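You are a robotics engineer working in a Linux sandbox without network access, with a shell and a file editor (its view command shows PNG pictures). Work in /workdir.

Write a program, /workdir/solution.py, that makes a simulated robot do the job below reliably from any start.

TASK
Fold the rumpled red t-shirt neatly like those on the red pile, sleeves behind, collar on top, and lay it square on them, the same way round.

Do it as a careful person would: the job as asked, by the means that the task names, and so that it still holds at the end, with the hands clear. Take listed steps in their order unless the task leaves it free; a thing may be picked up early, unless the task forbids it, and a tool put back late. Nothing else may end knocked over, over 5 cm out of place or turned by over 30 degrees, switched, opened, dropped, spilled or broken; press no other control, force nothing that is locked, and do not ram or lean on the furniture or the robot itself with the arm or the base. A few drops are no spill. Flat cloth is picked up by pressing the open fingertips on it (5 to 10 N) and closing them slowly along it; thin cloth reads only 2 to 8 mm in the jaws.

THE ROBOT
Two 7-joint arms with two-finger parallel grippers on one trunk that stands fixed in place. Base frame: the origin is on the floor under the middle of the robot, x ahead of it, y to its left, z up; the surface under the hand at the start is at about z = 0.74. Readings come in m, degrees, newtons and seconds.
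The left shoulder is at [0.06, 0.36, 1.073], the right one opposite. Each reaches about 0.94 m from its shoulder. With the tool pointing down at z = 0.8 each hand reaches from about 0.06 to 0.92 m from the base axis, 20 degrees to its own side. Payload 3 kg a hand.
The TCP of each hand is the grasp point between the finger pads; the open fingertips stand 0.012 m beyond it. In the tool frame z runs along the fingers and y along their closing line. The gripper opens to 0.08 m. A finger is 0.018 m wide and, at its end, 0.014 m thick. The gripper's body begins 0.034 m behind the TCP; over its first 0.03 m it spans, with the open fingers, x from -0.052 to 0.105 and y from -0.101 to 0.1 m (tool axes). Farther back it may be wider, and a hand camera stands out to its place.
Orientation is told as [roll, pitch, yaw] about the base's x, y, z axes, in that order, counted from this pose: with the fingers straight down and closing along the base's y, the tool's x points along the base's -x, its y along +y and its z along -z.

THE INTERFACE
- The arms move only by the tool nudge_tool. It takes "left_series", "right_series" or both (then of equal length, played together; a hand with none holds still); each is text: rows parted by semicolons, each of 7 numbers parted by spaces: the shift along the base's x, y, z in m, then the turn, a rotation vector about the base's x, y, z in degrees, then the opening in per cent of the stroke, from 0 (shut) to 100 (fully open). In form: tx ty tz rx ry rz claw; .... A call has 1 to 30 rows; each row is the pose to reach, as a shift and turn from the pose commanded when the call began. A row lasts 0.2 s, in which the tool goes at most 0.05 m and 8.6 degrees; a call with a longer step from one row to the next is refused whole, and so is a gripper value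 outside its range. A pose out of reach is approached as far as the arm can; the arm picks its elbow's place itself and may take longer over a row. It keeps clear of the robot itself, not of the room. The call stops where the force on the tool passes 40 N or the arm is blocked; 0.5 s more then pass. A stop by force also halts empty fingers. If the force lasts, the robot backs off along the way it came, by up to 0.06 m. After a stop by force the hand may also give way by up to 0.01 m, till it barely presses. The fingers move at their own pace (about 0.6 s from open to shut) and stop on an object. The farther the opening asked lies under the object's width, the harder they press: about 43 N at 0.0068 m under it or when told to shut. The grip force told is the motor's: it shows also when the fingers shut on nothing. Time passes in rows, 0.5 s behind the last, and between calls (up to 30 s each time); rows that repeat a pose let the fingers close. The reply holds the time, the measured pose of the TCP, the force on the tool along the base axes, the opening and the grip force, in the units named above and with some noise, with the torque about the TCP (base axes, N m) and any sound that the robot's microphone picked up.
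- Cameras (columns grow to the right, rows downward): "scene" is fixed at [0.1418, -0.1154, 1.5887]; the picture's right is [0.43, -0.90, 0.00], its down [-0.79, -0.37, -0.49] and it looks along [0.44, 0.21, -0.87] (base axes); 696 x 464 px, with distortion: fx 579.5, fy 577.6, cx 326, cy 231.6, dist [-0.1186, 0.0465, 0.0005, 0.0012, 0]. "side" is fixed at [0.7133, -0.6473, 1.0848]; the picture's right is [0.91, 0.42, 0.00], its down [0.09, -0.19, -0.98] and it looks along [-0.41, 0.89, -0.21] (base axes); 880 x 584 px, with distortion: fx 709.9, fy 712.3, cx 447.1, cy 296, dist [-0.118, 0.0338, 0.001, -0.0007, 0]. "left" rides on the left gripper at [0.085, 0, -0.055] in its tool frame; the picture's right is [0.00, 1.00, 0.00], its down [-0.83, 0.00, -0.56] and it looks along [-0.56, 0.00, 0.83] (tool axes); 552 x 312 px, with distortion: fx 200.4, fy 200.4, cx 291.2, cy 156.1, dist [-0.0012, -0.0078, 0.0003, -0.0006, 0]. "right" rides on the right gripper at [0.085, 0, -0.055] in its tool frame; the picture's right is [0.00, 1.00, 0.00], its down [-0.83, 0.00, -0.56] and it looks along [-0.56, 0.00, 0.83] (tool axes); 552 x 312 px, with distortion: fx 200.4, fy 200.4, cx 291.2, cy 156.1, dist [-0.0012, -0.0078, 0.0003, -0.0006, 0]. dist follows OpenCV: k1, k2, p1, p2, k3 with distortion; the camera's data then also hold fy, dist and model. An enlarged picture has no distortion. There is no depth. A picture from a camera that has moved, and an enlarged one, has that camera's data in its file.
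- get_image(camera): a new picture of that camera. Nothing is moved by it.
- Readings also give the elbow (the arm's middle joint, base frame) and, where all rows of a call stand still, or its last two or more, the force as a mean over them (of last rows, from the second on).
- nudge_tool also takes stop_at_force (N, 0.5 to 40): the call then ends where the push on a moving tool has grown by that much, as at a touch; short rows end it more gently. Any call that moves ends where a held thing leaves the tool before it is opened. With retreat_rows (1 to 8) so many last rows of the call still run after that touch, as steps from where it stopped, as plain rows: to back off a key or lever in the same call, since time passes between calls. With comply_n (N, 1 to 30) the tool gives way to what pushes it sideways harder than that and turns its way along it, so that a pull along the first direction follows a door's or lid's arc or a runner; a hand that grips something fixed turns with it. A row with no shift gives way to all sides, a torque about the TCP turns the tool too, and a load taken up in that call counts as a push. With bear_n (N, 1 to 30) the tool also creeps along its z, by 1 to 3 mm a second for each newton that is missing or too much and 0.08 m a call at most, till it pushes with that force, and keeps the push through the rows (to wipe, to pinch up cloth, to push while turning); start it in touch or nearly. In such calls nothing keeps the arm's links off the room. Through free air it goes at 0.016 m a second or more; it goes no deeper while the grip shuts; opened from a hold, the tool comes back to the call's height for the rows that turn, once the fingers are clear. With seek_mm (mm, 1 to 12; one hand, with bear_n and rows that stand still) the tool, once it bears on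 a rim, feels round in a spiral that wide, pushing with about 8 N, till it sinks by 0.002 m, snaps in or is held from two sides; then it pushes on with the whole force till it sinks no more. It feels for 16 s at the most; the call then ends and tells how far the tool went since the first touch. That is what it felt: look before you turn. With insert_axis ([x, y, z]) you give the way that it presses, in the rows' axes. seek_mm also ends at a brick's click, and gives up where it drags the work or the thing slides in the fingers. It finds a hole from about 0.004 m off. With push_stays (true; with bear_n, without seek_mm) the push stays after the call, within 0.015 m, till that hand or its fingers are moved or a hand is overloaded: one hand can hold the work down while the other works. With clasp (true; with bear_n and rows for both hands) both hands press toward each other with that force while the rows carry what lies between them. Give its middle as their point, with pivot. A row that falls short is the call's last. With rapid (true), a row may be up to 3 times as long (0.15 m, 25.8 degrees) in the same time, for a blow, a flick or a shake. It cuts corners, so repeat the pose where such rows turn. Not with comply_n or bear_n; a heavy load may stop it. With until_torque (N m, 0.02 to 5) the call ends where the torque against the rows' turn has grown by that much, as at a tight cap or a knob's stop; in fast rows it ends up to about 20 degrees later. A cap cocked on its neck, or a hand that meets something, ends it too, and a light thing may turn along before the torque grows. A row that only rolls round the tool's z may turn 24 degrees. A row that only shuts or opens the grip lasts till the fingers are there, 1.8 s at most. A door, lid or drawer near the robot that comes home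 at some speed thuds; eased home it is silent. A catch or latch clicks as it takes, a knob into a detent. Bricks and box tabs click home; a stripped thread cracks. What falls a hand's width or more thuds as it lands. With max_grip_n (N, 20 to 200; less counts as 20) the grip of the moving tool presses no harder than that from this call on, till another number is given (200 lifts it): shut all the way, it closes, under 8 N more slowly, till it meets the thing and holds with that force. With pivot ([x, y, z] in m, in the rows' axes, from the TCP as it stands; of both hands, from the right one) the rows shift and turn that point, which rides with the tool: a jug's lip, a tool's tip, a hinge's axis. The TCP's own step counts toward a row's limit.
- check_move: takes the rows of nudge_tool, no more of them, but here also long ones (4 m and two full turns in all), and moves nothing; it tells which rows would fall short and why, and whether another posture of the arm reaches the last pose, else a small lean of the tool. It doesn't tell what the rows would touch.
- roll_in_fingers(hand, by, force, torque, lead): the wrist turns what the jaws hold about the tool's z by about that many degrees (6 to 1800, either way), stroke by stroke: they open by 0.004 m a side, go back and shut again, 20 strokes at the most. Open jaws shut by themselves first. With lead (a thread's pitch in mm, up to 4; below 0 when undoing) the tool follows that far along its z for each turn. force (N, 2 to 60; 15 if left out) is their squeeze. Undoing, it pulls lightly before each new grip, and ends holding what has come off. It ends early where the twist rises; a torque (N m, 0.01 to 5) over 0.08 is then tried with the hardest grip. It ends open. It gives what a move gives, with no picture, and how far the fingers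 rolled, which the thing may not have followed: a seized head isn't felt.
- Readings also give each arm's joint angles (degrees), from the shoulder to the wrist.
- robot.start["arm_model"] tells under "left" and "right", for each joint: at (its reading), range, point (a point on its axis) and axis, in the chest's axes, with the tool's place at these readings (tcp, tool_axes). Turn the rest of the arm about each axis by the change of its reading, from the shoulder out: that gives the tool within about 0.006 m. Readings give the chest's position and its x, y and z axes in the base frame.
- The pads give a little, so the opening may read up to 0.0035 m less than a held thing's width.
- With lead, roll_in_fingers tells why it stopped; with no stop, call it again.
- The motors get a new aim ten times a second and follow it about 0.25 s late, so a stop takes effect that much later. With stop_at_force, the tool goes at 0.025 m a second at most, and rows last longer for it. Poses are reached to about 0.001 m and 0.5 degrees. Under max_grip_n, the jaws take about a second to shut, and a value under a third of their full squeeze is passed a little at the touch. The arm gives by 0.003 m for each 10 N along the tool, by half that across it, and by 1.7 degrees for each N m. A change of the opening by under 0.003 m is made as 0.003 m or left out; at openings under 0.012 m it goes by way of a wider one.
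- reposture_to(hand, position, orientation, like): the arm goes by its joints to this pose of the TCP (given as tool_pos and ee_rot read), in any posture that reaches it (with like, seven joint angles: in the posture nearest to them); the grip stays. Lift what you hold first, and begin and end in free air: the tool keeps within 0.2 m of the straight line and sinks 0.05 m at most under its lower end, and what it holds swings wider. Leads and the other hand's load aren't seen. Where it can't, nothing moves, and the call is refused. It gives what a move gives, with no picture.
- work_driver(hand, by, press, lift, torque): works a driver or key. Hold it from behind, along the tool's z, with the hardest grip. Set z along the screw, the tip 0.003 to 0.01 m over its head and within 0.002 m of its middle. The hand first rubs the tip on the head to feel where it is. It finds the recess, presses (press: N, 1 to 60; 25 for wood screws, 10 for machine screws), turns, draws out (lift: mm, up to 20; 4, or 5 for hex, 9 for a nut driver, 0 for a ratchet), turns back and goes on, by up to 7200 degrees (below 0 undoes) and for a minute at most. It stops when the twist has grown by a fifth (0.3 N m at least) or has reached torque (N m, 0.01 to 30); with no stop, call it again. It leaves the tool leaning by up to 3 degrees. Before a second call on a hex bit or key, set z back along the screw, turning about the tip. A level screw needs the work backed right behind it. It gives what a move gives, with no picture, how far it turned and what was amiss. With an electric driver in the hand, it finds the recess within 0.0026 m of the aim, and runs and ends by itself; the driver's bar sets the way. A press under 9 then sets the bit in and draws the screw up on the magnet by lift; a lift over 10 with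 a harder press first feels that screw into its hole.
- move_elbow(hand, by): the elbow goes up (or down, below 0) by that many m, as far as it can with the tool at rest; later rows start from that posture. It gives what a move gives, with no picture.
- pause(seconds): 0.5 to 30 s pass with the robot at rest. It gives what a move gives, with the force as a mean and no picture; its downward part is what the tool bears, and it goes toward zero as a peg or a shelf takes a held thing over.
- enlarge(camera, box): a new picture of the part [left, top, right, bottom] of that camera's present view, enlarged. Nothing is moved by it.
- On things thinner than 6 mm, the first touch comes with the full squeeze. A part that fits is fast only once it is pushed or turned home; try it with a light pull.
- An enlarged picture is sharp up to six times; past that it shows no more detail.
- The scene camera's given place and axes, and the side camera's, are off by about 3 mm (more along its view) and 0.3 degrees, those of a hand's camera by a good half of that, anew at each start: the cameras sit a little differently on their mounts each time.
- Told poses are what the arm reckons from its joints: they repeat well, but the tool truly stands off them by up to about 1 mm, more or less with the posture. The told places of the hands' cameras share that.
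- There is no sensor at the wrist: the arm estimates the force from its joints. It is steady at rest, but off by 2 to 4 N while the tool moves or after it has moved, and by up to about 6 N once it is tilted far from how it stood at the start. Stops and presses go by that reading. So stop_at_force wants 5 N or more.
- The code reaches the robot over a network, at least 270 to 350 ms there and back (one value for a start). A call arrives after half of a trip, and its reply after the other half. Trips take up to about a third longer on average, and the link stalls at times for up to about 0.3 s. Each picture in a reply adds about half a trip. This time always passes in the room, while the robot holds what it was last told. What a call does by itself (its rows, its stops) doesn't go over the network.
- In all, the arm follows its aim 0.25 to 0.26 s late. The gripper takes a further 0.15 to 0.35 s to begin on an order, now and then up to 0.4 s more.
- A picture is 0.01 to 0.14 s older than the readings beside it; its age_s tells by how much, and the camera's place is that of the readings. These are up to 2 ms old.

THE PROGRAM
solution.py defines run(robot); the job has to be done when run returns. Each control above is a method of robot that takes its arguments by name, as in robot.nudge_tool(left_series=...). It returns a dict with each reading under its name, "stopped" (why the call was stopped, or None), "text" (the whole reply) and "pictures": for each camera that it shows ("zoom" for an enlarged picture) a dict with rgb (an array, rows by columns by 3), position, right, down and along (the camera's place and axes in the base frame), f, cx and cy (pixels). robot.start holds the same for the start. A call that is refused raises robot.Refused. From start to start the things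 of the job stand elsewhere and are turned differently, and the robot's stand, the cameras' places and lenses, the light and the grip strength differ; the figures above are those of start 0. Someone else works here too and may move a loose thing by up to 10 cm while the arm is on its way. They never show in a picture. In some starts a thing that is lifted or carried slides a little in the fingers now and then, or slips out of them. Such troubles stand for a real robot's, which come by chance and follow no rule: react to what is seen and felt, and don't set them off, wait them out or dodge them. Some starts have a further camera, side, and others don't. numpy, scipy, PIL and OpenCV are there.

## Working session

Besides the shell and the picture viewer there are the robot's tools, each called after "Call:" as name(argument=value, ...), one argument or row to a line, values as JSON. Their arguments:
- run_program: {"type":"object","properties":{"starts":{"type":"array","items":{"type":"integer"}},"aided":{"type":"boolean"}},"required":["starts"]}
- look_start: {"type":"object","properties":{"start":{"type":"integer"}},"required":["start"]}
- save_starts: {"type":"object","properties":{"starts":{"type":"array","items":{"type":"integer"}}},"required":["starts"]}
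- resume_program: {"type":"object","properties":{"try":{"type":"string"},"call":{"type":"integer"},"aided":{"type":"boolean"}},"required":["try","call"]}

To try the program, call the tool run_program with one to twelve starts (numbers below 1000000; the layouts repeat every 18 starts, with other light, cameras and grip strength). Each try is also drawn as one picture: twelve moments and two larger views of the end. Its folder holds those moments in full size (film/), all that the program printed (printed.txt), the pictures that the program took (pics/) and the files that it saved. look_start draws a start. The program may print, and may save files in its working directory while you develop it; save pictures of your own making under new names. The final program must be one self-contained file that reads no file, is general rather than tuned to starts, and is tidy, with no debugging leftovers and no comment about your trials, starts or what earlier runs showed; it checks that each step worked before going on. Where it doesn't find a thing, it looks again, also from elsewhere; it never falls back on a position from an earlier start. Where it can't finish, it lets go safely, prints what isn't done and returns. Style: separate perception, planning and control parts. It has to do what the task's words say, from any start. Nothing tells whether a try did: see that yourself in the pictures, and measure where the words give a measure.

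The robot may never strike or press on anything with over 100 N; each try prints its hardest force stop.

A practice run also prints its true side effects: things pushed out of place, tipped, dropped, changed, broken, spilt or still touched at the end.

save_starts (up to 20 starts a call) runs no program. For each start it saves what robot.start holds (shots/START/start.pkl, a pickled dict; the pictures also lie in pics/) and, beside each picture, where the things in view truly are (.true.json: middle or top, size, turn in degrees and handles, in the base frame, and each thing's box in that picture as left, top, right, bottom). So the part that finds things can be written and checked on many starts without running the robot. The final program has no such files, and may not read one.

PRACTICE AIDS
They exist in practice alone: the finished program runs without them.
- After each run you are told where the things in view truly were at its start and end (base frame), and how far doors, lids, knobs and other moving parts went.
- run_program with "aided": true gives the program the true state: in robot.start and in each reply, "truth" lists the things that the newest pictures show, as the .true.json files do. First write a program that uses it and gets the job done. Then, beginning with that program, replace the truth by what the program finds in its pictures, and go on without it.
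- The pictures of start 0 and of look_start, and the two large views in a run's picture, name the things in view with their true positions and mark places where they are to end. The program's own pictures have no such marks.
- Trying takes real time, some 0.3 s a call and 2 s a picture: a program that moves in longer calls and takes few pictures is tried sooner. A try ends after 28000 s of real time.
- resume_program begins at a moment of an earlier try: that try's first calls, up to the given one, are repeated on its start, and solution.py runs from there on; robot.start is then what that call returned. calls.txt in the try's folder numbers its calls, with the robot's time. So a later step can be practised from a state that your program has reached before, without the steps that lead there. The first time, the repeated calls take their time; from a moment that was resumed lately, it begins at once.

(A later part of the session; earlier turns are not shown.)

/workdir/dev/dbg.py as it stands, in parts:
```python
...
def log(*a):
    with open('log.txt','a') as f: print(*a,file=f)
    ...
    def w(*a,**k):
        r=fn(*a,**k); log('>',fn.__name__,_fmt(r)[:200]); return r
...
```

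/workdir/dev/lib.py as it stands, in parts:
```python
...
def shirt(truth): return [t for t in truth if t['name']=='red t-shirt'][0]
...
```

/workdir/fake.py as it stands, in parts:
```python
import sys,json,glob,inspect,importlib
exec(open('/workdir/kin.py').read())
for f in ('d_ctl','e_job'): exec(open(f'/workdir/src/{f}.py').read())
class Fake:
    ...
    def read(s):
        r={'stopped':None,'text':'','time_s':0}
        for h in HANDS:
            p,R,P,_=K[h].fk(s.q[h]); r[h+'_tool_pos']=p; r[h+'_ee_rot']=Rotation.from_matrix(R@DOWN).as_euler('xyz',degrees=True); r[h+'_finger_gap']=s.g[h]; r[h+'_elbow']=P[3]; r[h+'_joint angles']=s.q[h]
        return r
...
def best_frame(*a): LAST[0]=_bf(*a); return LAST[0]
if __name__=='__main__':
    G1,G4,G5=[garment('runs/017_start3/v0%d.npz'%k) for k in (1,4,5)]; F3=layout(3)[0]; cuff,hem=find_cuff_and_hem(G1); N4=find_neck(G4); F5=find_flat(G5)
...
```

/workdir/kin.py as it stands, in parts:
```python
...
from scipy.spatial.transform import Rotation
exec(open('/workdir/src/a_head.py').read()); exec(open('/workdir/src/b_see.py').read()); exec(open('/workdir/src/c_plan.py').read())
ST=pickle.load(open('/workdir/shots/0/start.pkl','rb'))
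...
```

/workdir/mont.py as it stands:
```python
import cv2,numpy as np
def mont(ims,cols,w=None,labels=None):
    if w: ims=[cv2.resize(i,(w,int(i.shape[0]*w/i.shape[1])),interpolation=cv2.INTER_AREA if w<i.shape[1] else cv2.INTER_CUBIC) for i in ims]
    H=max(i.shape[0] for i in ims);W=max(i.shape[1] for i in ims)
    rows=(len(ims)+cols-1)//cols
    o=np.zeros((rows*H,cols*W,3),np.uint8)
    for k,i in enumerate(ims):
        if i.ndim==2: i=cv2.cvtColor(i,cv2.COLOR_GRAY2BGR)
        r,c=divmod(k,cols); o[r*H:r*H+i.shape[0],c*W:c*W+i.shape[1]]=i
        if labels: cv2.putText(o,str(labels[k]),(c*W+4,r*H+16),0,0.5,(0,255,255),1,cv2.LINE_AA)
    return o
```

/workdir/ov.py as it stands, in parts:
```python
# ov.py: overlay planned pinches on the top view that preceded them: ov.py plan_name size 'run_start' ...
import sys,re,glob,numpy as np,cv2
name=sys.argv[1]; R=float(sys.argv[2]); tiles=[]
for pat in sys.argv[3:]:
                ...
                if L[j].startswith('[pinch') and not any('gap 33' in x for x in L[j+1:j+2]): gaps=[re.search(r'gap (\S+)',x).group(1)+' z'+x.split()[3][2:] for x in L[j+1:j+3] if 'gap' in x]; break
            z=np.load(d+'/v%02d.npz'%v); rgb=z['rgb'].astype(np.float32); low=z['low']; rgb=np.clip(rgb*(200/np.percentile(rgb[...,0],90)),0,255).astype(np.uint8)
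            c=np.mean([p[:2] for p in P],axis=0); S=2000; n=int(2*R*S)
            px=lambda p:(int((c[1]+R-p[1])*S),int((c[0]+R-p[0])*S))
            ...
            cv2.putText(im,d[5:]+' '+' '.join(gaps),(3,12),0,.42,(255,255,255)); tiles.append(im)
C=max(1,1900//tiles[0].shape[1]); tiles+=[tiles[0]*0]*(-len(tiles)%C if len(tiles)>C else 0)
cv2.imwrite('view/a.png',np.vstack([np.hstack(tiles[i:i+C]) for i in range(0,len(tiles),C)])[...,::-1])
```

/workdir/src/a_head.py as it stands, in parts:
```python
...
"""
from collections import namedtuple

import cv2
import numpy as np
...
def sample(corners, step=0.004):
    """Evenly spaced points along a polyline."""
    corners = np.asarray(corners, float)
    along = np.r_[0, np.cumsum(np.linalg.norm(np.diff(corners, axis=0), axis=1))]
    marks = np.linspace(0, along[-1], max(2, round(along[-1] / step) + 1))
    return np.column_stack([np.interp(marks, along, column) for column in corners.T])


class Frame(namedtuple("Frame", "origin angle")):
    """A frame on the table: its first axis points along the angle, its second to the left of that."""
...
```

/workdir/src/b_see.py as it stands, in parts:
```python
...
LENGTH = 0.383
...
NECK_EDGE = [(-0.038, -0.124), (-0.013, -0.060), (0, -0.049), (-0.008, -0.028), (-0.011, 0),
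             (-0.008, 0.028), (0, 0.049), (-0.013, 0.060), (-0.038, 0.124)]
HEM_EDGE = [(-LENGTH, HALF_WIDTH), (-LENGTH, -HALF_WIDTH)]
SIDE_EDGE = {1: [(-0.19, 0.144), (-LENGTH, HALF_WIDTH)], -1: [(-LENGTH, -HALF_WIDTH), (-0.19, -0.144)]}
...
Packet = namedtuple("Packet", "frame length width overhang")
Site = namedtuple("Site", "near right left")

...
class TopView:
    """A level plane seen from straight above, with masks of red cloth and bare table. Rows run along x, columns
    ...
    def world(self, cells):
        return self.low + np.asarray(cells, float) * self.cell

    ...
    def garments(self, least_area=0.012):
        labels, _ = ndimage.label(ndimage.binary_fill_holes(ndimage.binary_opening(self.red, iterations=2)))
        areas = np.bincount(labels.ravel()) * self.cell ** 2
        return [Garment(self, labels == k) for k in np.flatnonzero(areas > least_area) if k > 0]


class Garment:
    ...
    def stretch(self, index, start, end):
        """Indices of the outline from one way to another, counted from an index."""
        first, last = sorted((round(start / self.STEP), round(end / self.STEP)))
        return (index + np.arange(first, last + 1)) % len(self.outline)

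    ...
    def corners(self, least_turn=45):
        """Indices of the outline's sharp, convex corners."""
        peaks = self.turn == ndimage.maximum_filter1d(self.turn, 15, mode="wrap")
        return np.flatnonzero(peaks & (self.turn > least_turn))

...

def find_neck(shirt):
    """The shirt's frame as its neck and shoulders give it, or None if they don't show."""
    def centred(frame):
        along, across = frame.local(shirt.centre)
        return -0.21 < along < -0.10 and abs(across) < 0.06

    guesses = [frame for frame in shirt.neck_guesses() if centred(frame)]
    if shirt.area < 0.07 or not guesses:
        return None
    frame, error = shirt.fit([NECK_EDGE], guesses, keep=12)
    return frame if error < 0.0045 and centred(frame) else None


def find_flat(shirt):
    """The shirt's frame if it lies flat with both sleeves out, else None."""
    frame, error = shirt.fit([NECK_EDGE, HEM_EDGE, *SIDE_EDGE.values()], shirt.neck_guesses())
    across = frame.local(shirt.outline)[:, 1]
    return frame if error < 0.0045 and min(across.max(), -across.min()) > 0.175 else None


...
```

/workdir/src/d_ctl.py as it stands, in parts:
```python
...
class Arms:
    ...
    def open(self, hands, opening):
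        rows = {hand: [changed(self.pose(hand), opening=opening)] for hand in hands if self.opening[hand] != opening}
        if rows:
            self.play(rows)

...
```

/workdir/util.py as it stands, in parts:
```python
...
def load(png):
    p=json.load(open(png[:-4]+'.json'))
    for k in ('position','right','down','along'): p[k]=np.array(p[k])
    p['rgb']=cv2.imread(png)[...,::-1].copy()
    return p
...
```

```bash
cd /workdir && tail -3 runs/020_start6/calls.txt; tail -22 runs/020_start6/log.txt | cut -c1-200; python3 - <<'E'
from mont import *
F=['shots/%d/pics/000_scene.png'%n for n in (6,7,9,11)]
cv2.imwrite('view/a.png',mont([cv2.imread(x) for x in F],2,696,F))
E
```

```text
88 188.3 s get_image
89 188.8 s get_image
90 189.3 s enlarge
    l 0.445 0.150 0.848 | -134 -7 -7 | F -0 -1 -1 | gap 34.0 | el 0.17 0.28 1.37 | q 49 9 -21 146 26 30 -129
    r 0.318 0.029 0.848 | 46 11 11 | F 0 -1 -0 | gap 33.7 | el 0.16 -0.26 1.37 | q 41 11 9 150 -39 5 42
[pinch/take] t=170.3 real=656 
    l 0.445 0.150 0.758 | -134 -7 -7 | F 1 -1 2 | gap 34.0 | el 0.22 0.23 1.33 | q 42 25 -11 142 43 21 -143
    r 0.318 0.029 0.759 | 46 10 11 | F 1 -0 -0 | gap 33.7 | el 0.17 -0.16 1.31 | q 67 30 -19 142 -57 -10 63
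[pinch/take] t=172.2 real=671 
    l 0.445 0.150 0.757 | -134 -7 -7 | F -0 -2 7 | gap 3.0 | el 0.22 0.23 1.33 | q 42 25 -10 142 43 21 -143
    r 0.319 0.030 0.756 | 45 10 10 | F 2 -0 5 | gap 3.0 | el 0.17 -0.16 1.31 | q 68 30 -20 142 -56 -10 64
[fold] t=176.9 real=712 
    l 0.662 -0.064 0.764 | -135 -7 -7 | F 1 -1 1 | gap 2.6 | el 0.30 0.16 1.16 | q 42 60 -13 72 26 54 -116
    r 0.544 -0.192 0.764 | 46 10 11 | F 0 0 1 | gap 3.0 | el 0.29 -0.35 1.30 | q -3 31 16 140 -15 -2 -21
[release/fold] t=179.6 real=733 
    l 0.670 -0.071 0.853 | -135 -7 -7 | F 1 -3 -0 | gap 11.8 | el 0.29 0.17 1.20 | q 44 53 -16 71 25 62 -114
    r 0.551 -0.200 0.853 | 46 10 11 | F 1 -0 -0 | gap 11.8 | el 0.23 -0.37 1.35 | q -19 18 34 142 -8 10 -26
[go] t=183.1 real=739 
    l 0.420 0.320 1.160 | -90 0 -0 | F 1 -0 2 | gap 11.8 | el -0.06 0.38 1.38 | q 7 -36 -1 140 -0 76 -83
[go] t=186.1 real=741 
    r 0.570 -0.084 1.196 | 90 0 -15 | F -1 -1 -1 | gap 11.8 | el 0.16 -0.28 1.37 | q 48 9 -17 88 -10 91 -58
[open/aim] t=187.9 real=743 
    r 0.570 -0.084 1.195 | 90 0 -15 | F -1 -1 -1 | gap 79.5 | el 0.16 -0.28 1.37 | q 48 9 -16 88 -10 91 -58
> detail 8 G((0.573 -0.111) a0.025 p0.0)
> measure_packet None
```

View /workdir/view/a.png

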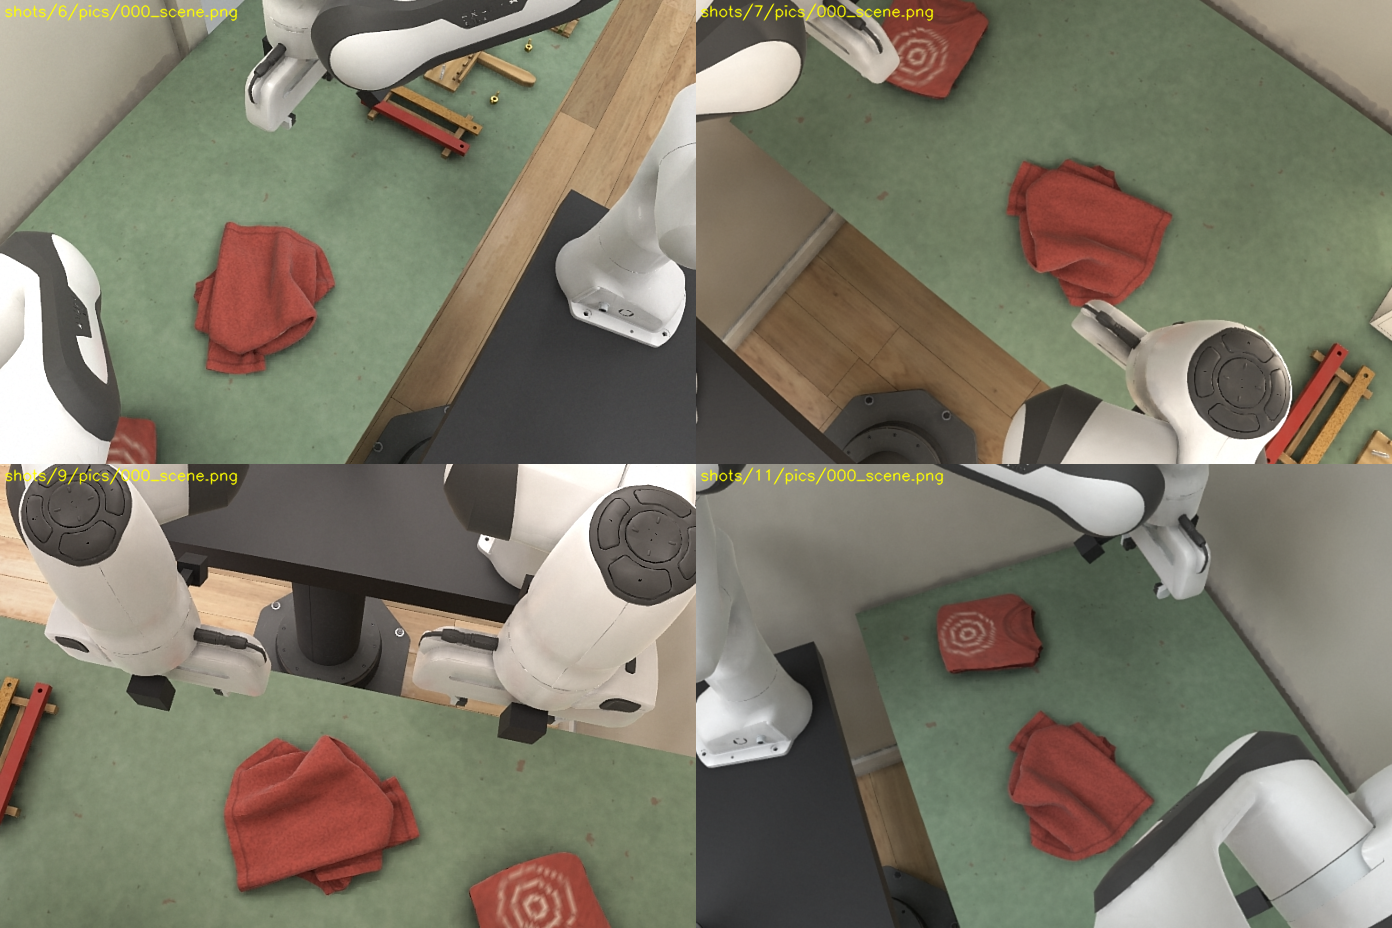

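```bash
cd /workdir && cat > tv.py <<'E'
import sys,json,glob,cv2
exec(open('/workdir/kin.py').read())
def pic(f):
    j=json.load(open(f[:-4]+'.json')); j['rgb']=cv2.imread(f)[...,::-1]; return j
if __name__=='__main__':
    T=[]
    for d,names in (('runs/020_start6',('016_left','010_right')),('runs/020_start7',('016_left','010_right')),('runs/020_start11',('016_left','010_right')),('runs/020_start9',('016_left','010_right'))):
        fs=sorted(glob.glob(d+'/pics/*_left.png')); f=[x for x in fs if int(x.split('/')[-1][:3])>12][0]; print(f)
        v=TopView([pic(f)],0.74,(0.1,-0.3),(1.3,0.8),0.002)
        im=v.rgb.astype(np.uint8); im[v.table]=im[v.table]*0.7+(0,60,0); im=im[::-1,::-1].copy()
        for x in np.arange(0.2,1.3,0.1): r=int((1.3-x)*500); cv2.line(im,(0,r),(550,r),(255,255,0)); cv2.putText(im,'%.1f'%x,(0,r-2),0,.4,(255,255,0))
        for y in np.arange(-0.2,0.8,0.1): c=int((0.8-y)*500); cv2.line(im,(c,0),(c,600),(255,255,0)); cv2.putText(im,'%.1f'%y,(c,595),0,.4,(255,255,0))
        T.append(im)
    cv2.imwrite('view/a.png',np.hstack(T)[...,::-1])
E
python3 tv.py
```

```text
runs/020_start6/pics/018_left.png
runs/020_start7/pics/019_left.png
runs/020_start11/pics/016_left.png
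runs/020_start9/pics/016_left.png
```

View /workdir/view/a.png

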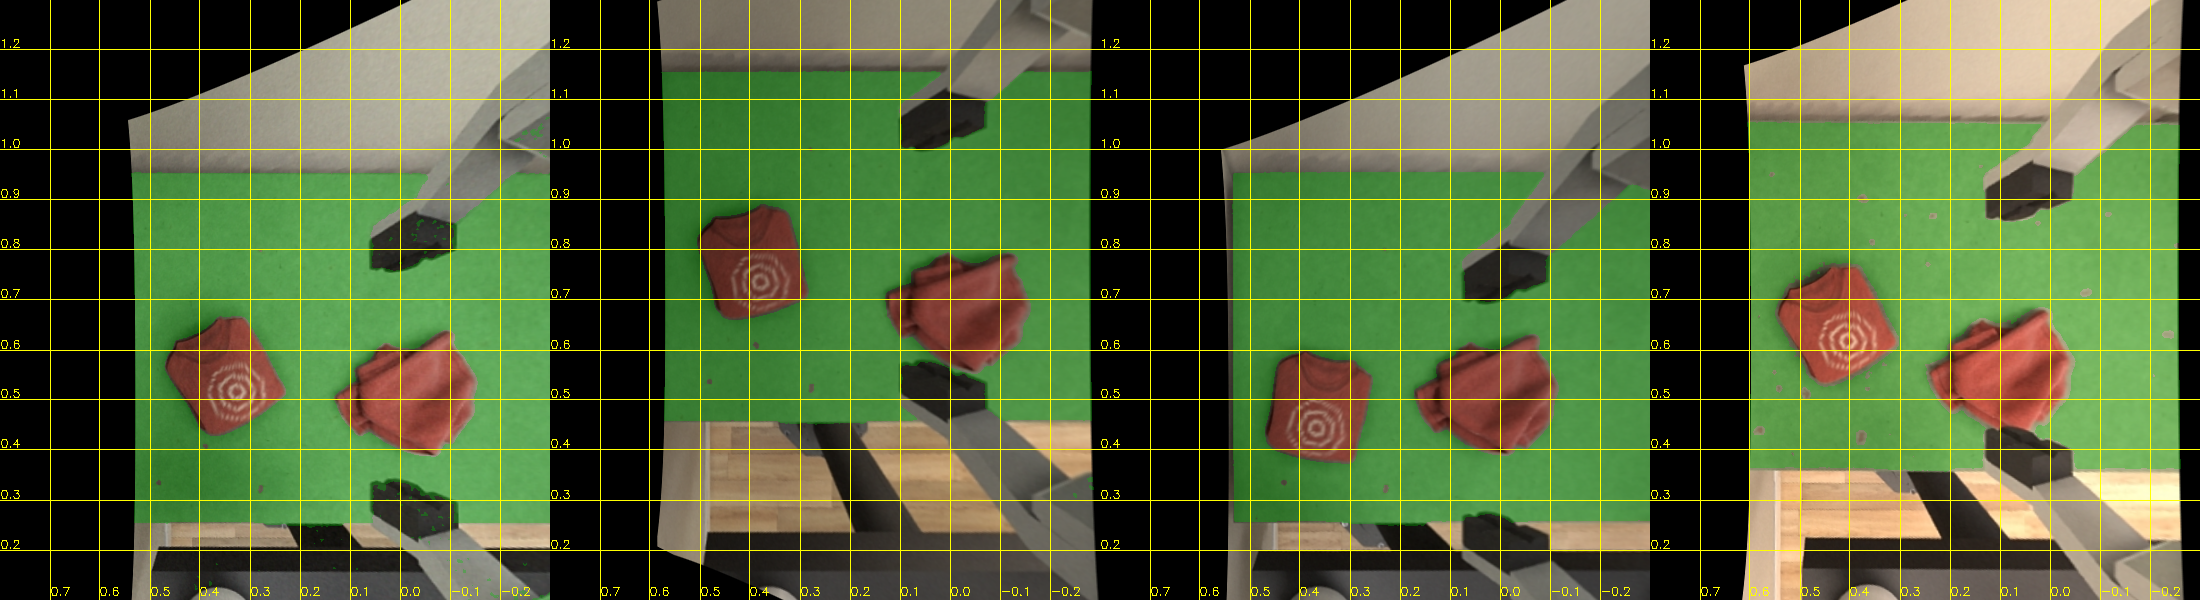

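```bash
cd /workdir && cat > fv.py <<'E'
# fv.py cols 'run_start' ... : views before side fold 1, after 1 and after 2, in the shirt frame
import sys,re,glob,cv2
exec(open('/workdir/kin.py').read())
def load_view(f):
    z=np.load(f); v=TopView.__new__(TopView); v.low=z['low']; v.cell=0.001; v.rgb=z['rgb'].astype(np.float32); v.red=z['red']; v.table=z['table']; return v
def inframe(f,F,box=(-0.24,0.02,-0.25,0.25),S=1200):
    v=load_view(f); a,c=np.meshgrid(np.arange(box[1],box[0],-1/S),np.arange(box[3],box[2],-1/S),indexing='ij'); w=(F.world(np.stack([a,c],-1))-v.low)*1000
    rgb=v.rgb*(190/np.median(v.rgb[...,0][v.red])); rgb[...,0]=190+(rgb[...,0]-190)*1.5
    im=cv2.remap(np.clip(rgb,0,255).astype(np.uint8),w[...,1].astype(np.float32),w[...,0].astype(np.float32),cv2.INTER_LINEAR)
    for x in np.arange(-0.4,0.2,0.05): r=int((box[1]-x)*S); cv2.line(im,(0,r),(8,r),(255,255,0))
    for y in np.arange(-0.25,0.26,0.05): c=int((box[3]-y)*S); cv2.line(im,(c,0),(c,8),(255,255,0))
    cv2.putText(im,f[5:-4],(3,im.shape[0]-4),0,.4,(255,255,255)); return im
if __name__=='__main__':
    T=[]
    for pat in sys.argv[2:]:
      for d in sorted(glob.glob('runs/'+pat)):
        v=F=None
        for l in open(d+'/log.txt'):
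            if l.startswith('> detail'): v=int(l.split()[2])
            if l.startswith('> find_flat F'): n=[float(x) for x in re.findall(r'-?[\d.]+',l)]; F=Frame(np.array(n[:2]),n[2]); v0=v
            if l.startswith('> plan_side_fold'): break
        else: continue
        if glob.glob(d+'/v%02d.npz'%(v0+2)): T.append(np.hstack([inframe(d+'/v%02d.npz'%v0,F),inframe(d+'/v%02d.npz'%(v0+2),F,(-0.24,0.02,-0.115,0.115))]))
    C=int(sys.argv[1]); T+=[T[0]*0]*(-len(T)%C)
    cv2.imwrite('view/a.png',np.vstack([np.hstack(T[i:i+C]) for i in range(0,len(T),C)])[...,::-1])
E
python3 fv.py 2 '020_*'
```

```text
(no output)
```

View /workdir/view/a.png

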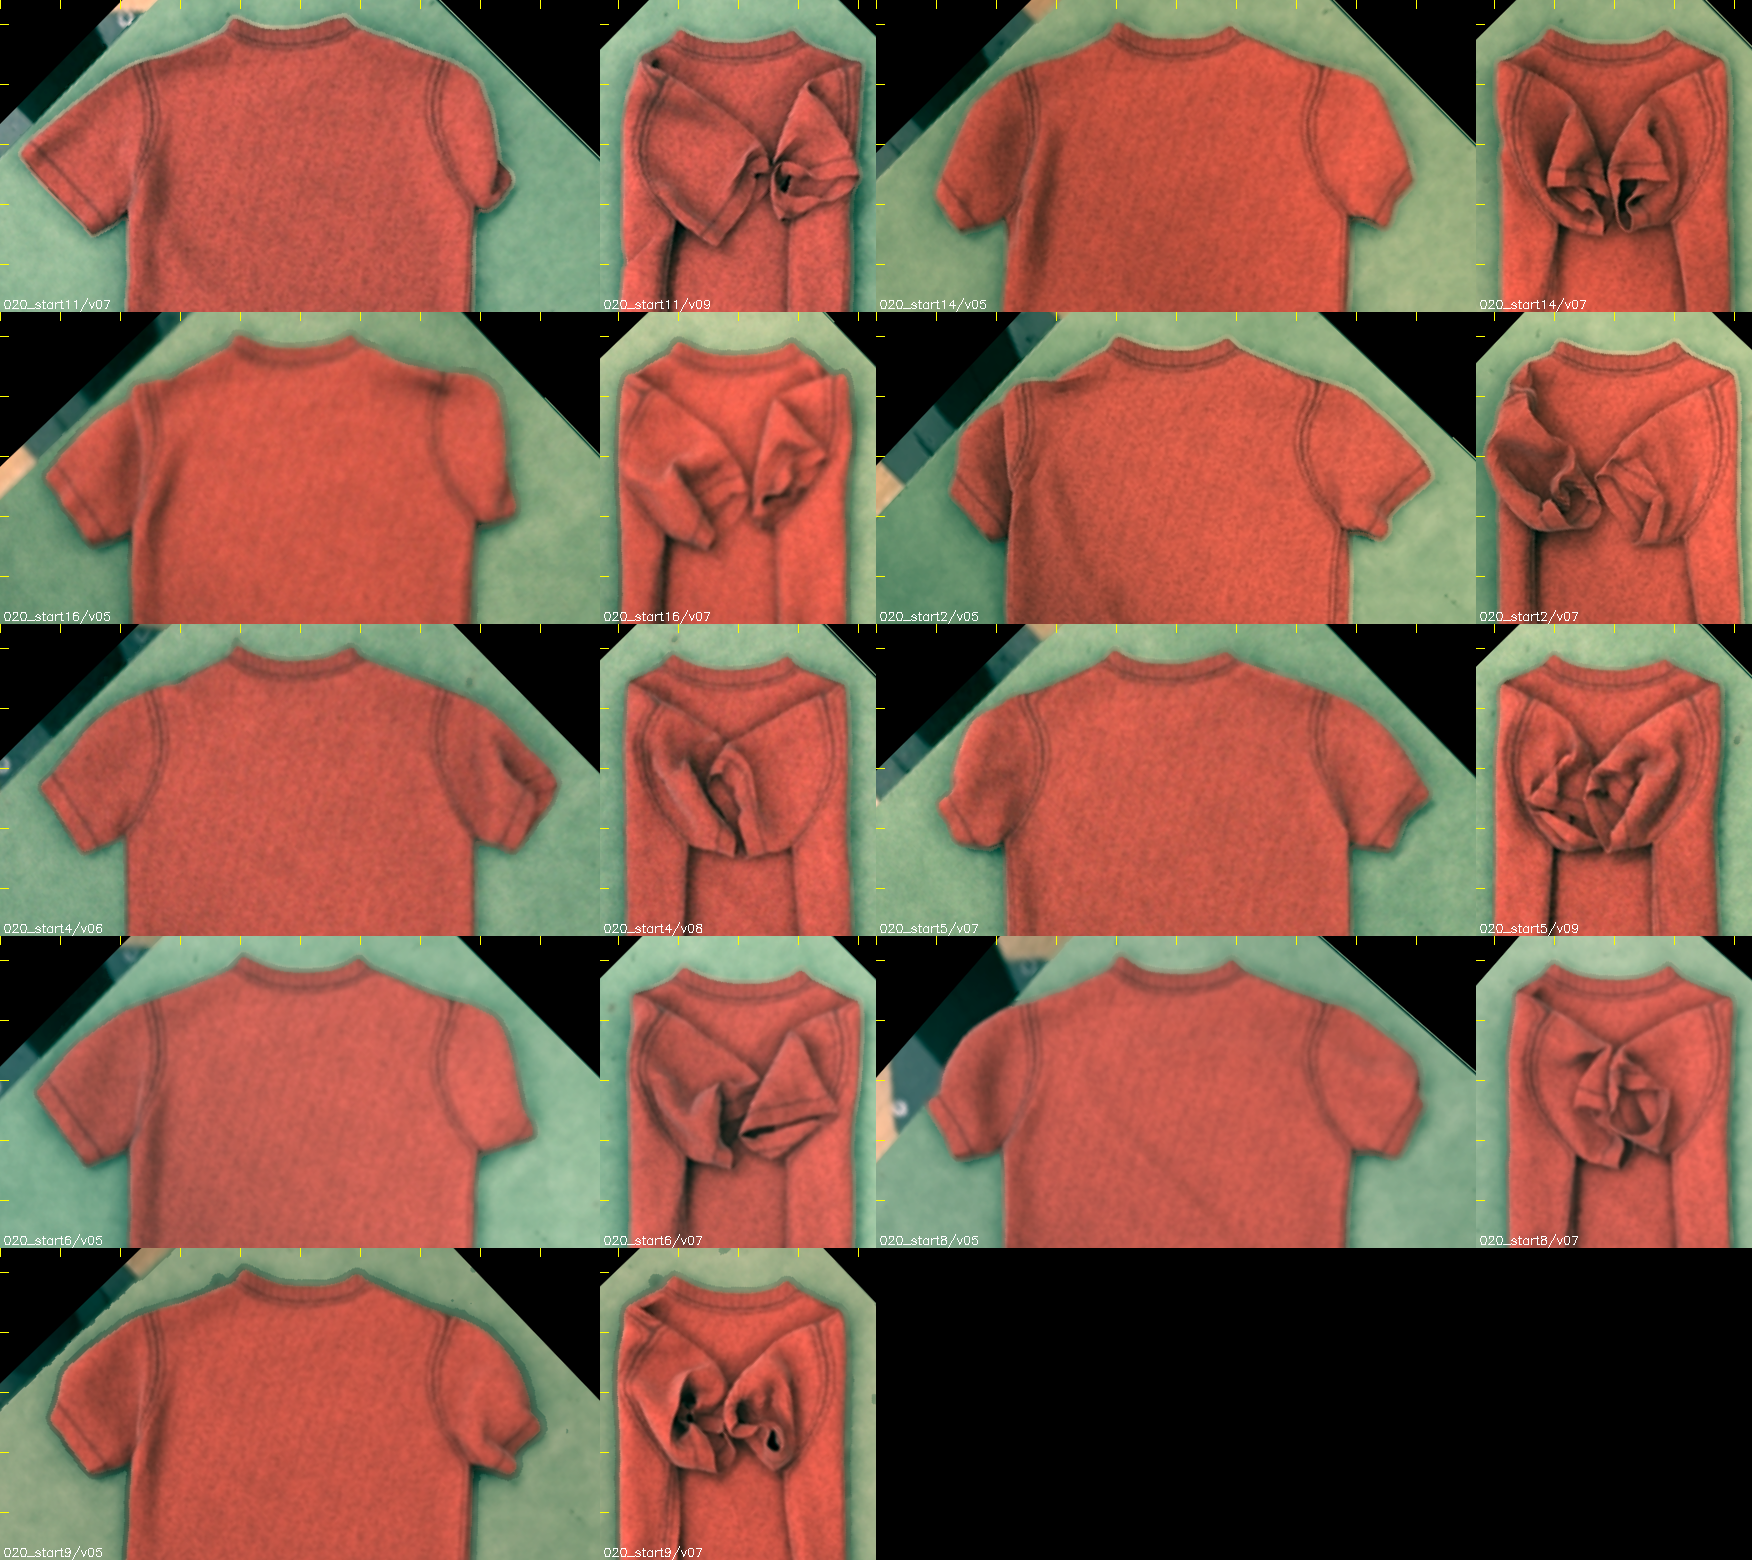

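```bash
cd /workdir && python3 - <<'E'
import sys
sys.argv=['x']
exec(open('fv.py').read().split("if __name__")[0])
T=[]
for d in sorted(glob.glob('runs/020_*')):
    for l in open(d+'/log.txt'):
        if l.startswith('> detail'): v=int(l.split()[2])
        if l.startswith('> find_neck F'):
            n=[float(x) for x in re.findall(r'-?[\d.]+',l)]; F=Frame(np.array(n[:2]),n[2]); T.append(inframe(d+'/v%02d.npz'%v,F,(-0.42,0.03,-0.25,0.25),720)); print(d,v,n)
C=5; T+=[T[0]*0]*(-len(T)%C)
cv2.imwrite('view/a.png',np.vstack([np.hstack(T[i:i+C]) for i in range(0,len(T),C)])[...,::-1])
E
```

```text
runs/020_start0 4 [0.445, -0.016, 153.5]
runs/020_start11 4 [0.432, 0.055, 140.5]
runs/020_start11 5 [0.417, 0.192, 123.6]
runs/020_start11 6 [0.363, 0.133, 133.8]
runs/020_start14 4 [0.548, 0.104, 116.7]
runs/020_start16 4 [0.538, 0.012, 119.9]
runs/020_start17 4 [0.514, -0.009, 152.3]
runs/020_start17 5 [0.633, -0.243, -91.0]
runs/020_start2 4 [0.555, 0.066, 117.7]
runs/020_start4 4 [0.485, 0.086, 121.9]
runs/020_start4 5 [0.364, 0.109, 132.4]
runs/020_start5 4 [0.473, 0.052, 142.1]
runs/020_start5 5 [0.462, 0.18, 115.3]
runs/020_start5 6 [0.39, 0.102, 136.9]
runs/020_start6 4 [0.507, 0.109, 118.6]
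runs/020_start7 4 [0.608, 0.085, 117.9]
runs/020_start8 4 [0.506, 0.089, 119.4]
runs/020_start9 4 [0.611, 0.081, 118.6]
```

View /workdir/view/a.png

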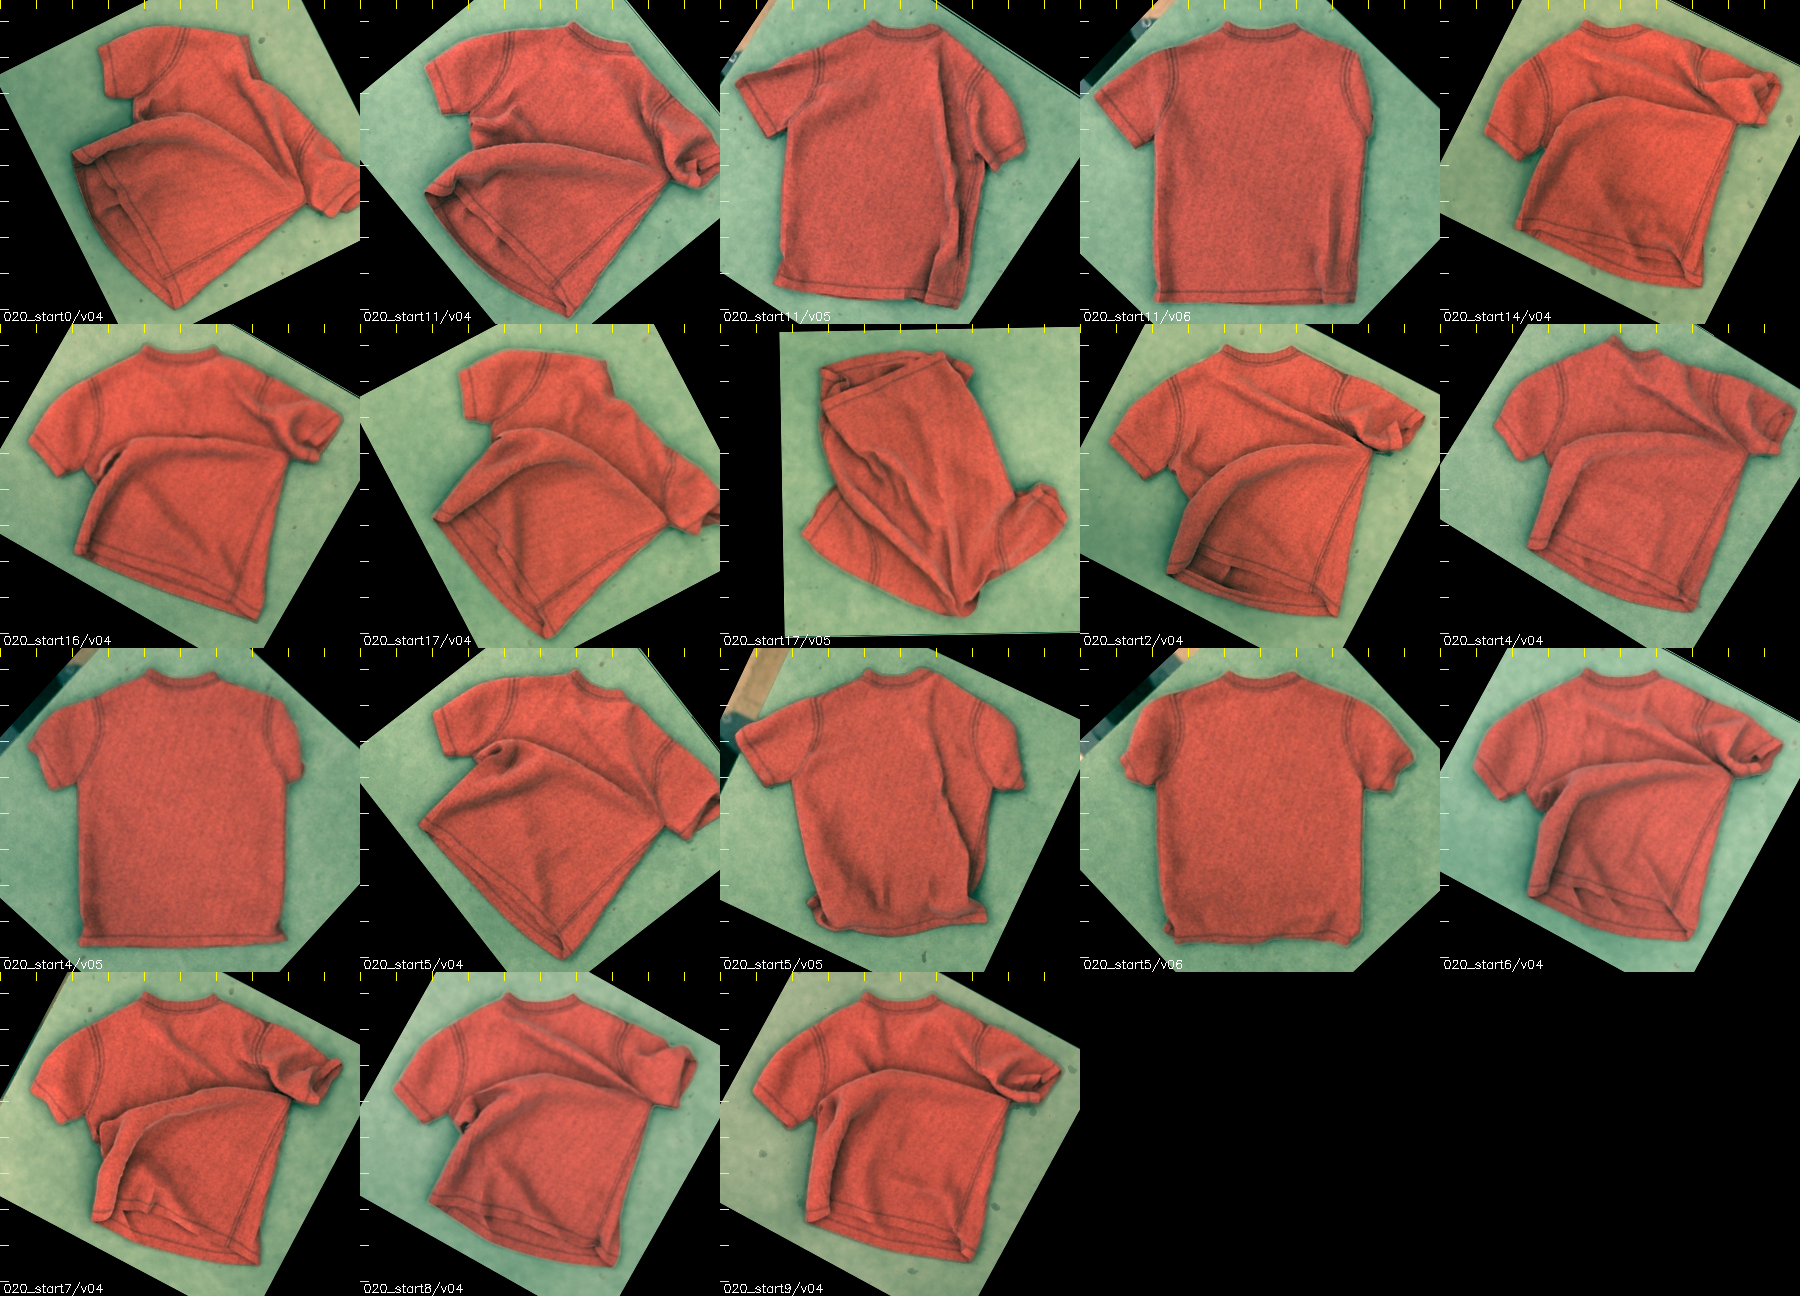

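```bash
cd /workdir && sed -i 's/C=max(1,1900/C=max(1,1800/; s/c=np.mean(\[p\[:2\] for p in P\],axis=0); S=2000/c=np.mean([p[:2] for p in P],axis=0); S=int(sys.argv[2].partition("x")[2] or 2000)/; s/R=float(sys.argv\[2\])/R=float(sys.argv[2].partition("x")[0])/' ov.py && python3 ov.py plan_side_hang 0.15x1450 '020_*'
```

```text
(no output)
```

View /workdir/view/a.png

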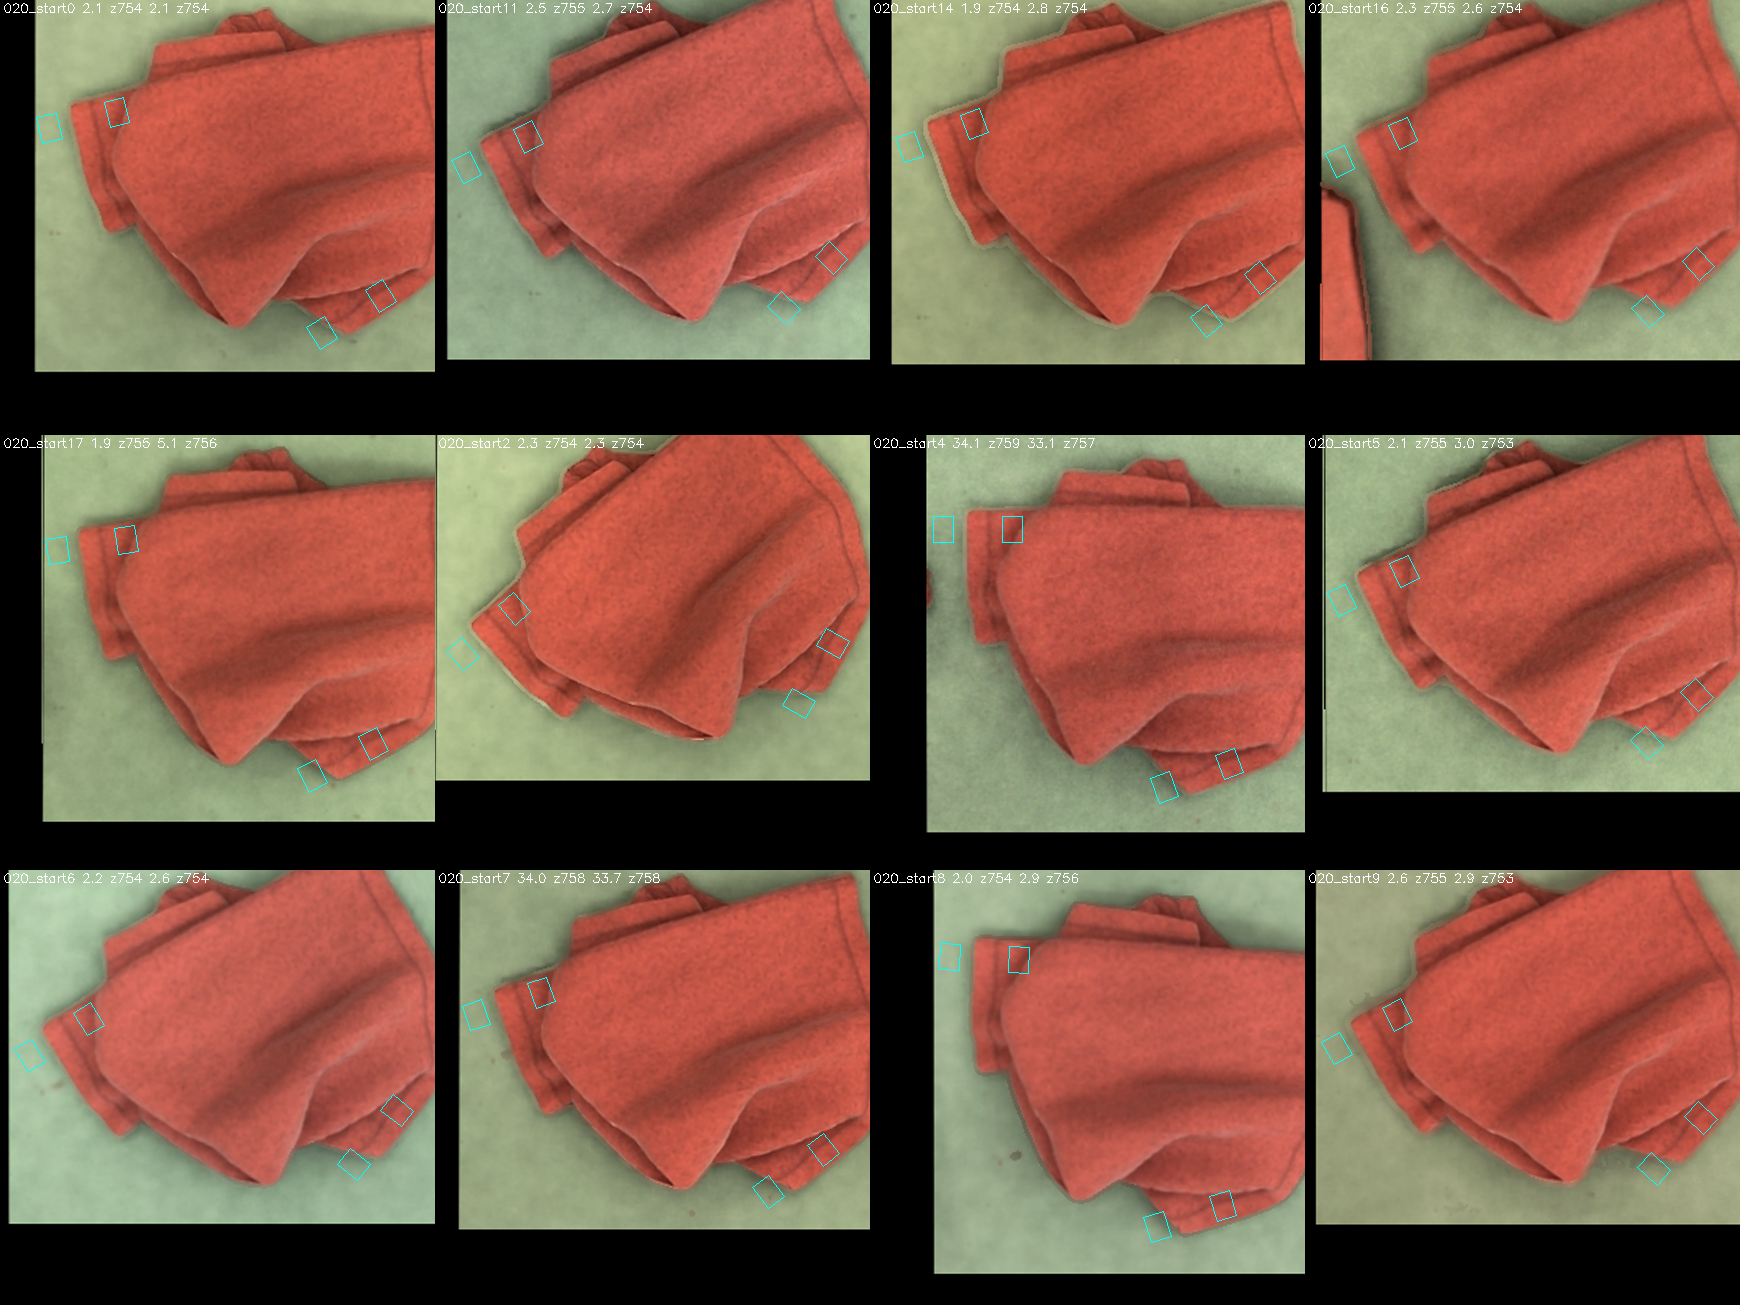

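```bash
cd /workdir && python3 - <<'E'
import re
s=open('src/b_see.py').read()
s=s.replace('''HEM_EDGE = [(-LENGTH''','''TOP_EDGE = [(-0.112, -0.222), *NECK_EDGE, (-0.112, 0.222)]
HEM_EDGE = [(-LENGTH''',1)
s=s.replace('''Site = namedtuple("Site", "near right left")''','''Site = namedtuple("Site", "near far right left")''')
s=s.replace('''        labels, _ = ndimage.label(ndimage.binary_fill_holes(ndimage.binary_opening(self.red, iterations=2)))
''','''        pale = ~self.table & (self.rgb[..., 1] > 1.3 * np.median(self.rgb[self.red, 1] if self.red.any() else 0))
        cloth = self.red | pale & ndimage.binary_closing(self.red, iterations=round(0.006 / self.cell))
        labels, _ = ndimage.label(ndimage.binary_fill_holes(ndimage.binary_opening(cloth, iterations=2)))
''')
a=s.index('def find_neck'); b=s.index('def find_flat')
s=s[:a]+'''def find_top(shirt, debug=False):
    """The stretch of the outline that runs from one sleeve's tip over the collar to the other's, or None."""
    model = sample(TOP_EDGE) @ (1, 1j)
    model -= model.mean()
    options = []
    for first, last in permutations(shirt.corners(35), 2):
        way = (last - first) % len(shirt.outline) * shirt.STEP
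        if 0.42 < way < 0.58:
            top = shirt.outline[shirt.stretch(first, 0, way)]
            points = top[np.linspace(0, len(top) - 1, len(model)).astype(int)] @ (1, 1j)
            points -= points.mean()
            options.append((np.abs(points - model * np.exp(1j * np.angle(np.vdot(model, points)))).mean(), top))
    error, top = min(options, key=lambda option: option[0], default=(1, None))
    if debug: return error, top, sorted(o[0] for o in options)[1:2]
    return top if error < 0.016 and shirt.area > 0.07 else None


'''+s[b:]
open('src/b_see.py','w').write(s)
s=open('src/a_head.py').read()
s=s.replace('from collections import namedtuple\n','from collections import namedtuple\nfrom itertools import permutations\n')
open('src/a_head.py','w').write(s)
E
cat > tt.py <<'E'
import sys
A=sys.argv[1:]; sys.argv=['x']
exec(open('fv.py').read().split("if __name__")[0])
T=[]
for pat in A[1:]:
  for f in sorted(glob.glob('runs/'+pat+'/v*.npz')):
    v=load_view(f); gs=v.garments()
    if not gs: continue
    g=max(gs,key=lambda g:g.area)
    e,top,second=find_top(g,True)
    if g.area<0.06 or e>float(A[0]): continue
    im=np.clip(v.rgb*(170/np.median(v.rgb[...,0][v.red])),0,255).astype(np.uint8)
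    px=lambda p:tuple(int(k) for k in ((p-v.low)*1000)[::-1])
    cv2.polylines(im,[np.array([px(p) for p in top])],False,(255,255,0),3)
    for k in (45,-46): cv2.circle(im,px(top[k]),8,(0,255,255),-1)
    im=im[::-1,::-1]; s=200/max(im.shape[:2]); t=np.zeros((200,200,3),np.uint8); im=cv2.resize(im,None,fx=s,fy=s,interpolation=cv2.INTER_AREA); t[:im.shape[0],:im.shape[1]]=im
    cv2.putText(t,f[5:-4].replace('_start','s')+' %.0f %.0f a%.0f'%(e*1e3,(second or [0])[0]*1e3,g.area*1e3),(1,10),0,.4,(255,255,255)); cv2.putText(t,'%.2f'%(len(top)*.002),(1,196),0,.4,(255,255,255)); T.append((e,t))
T=[t for e,t in sorted(T,key=lambda x:x[0])]; print(len(T)); T=T[-50:]
C=10; T+=[T[0]*0]*(-len(T)%C)
cv2.imwrite('view/a.png',np.vstack([np.hstack(T[i:i+C]) for i in range(0,len(T),C)])[...,::-1])
E
python3 tt.py 0.026 '020_*' '018_*' '017_*'
```

```text
91
```

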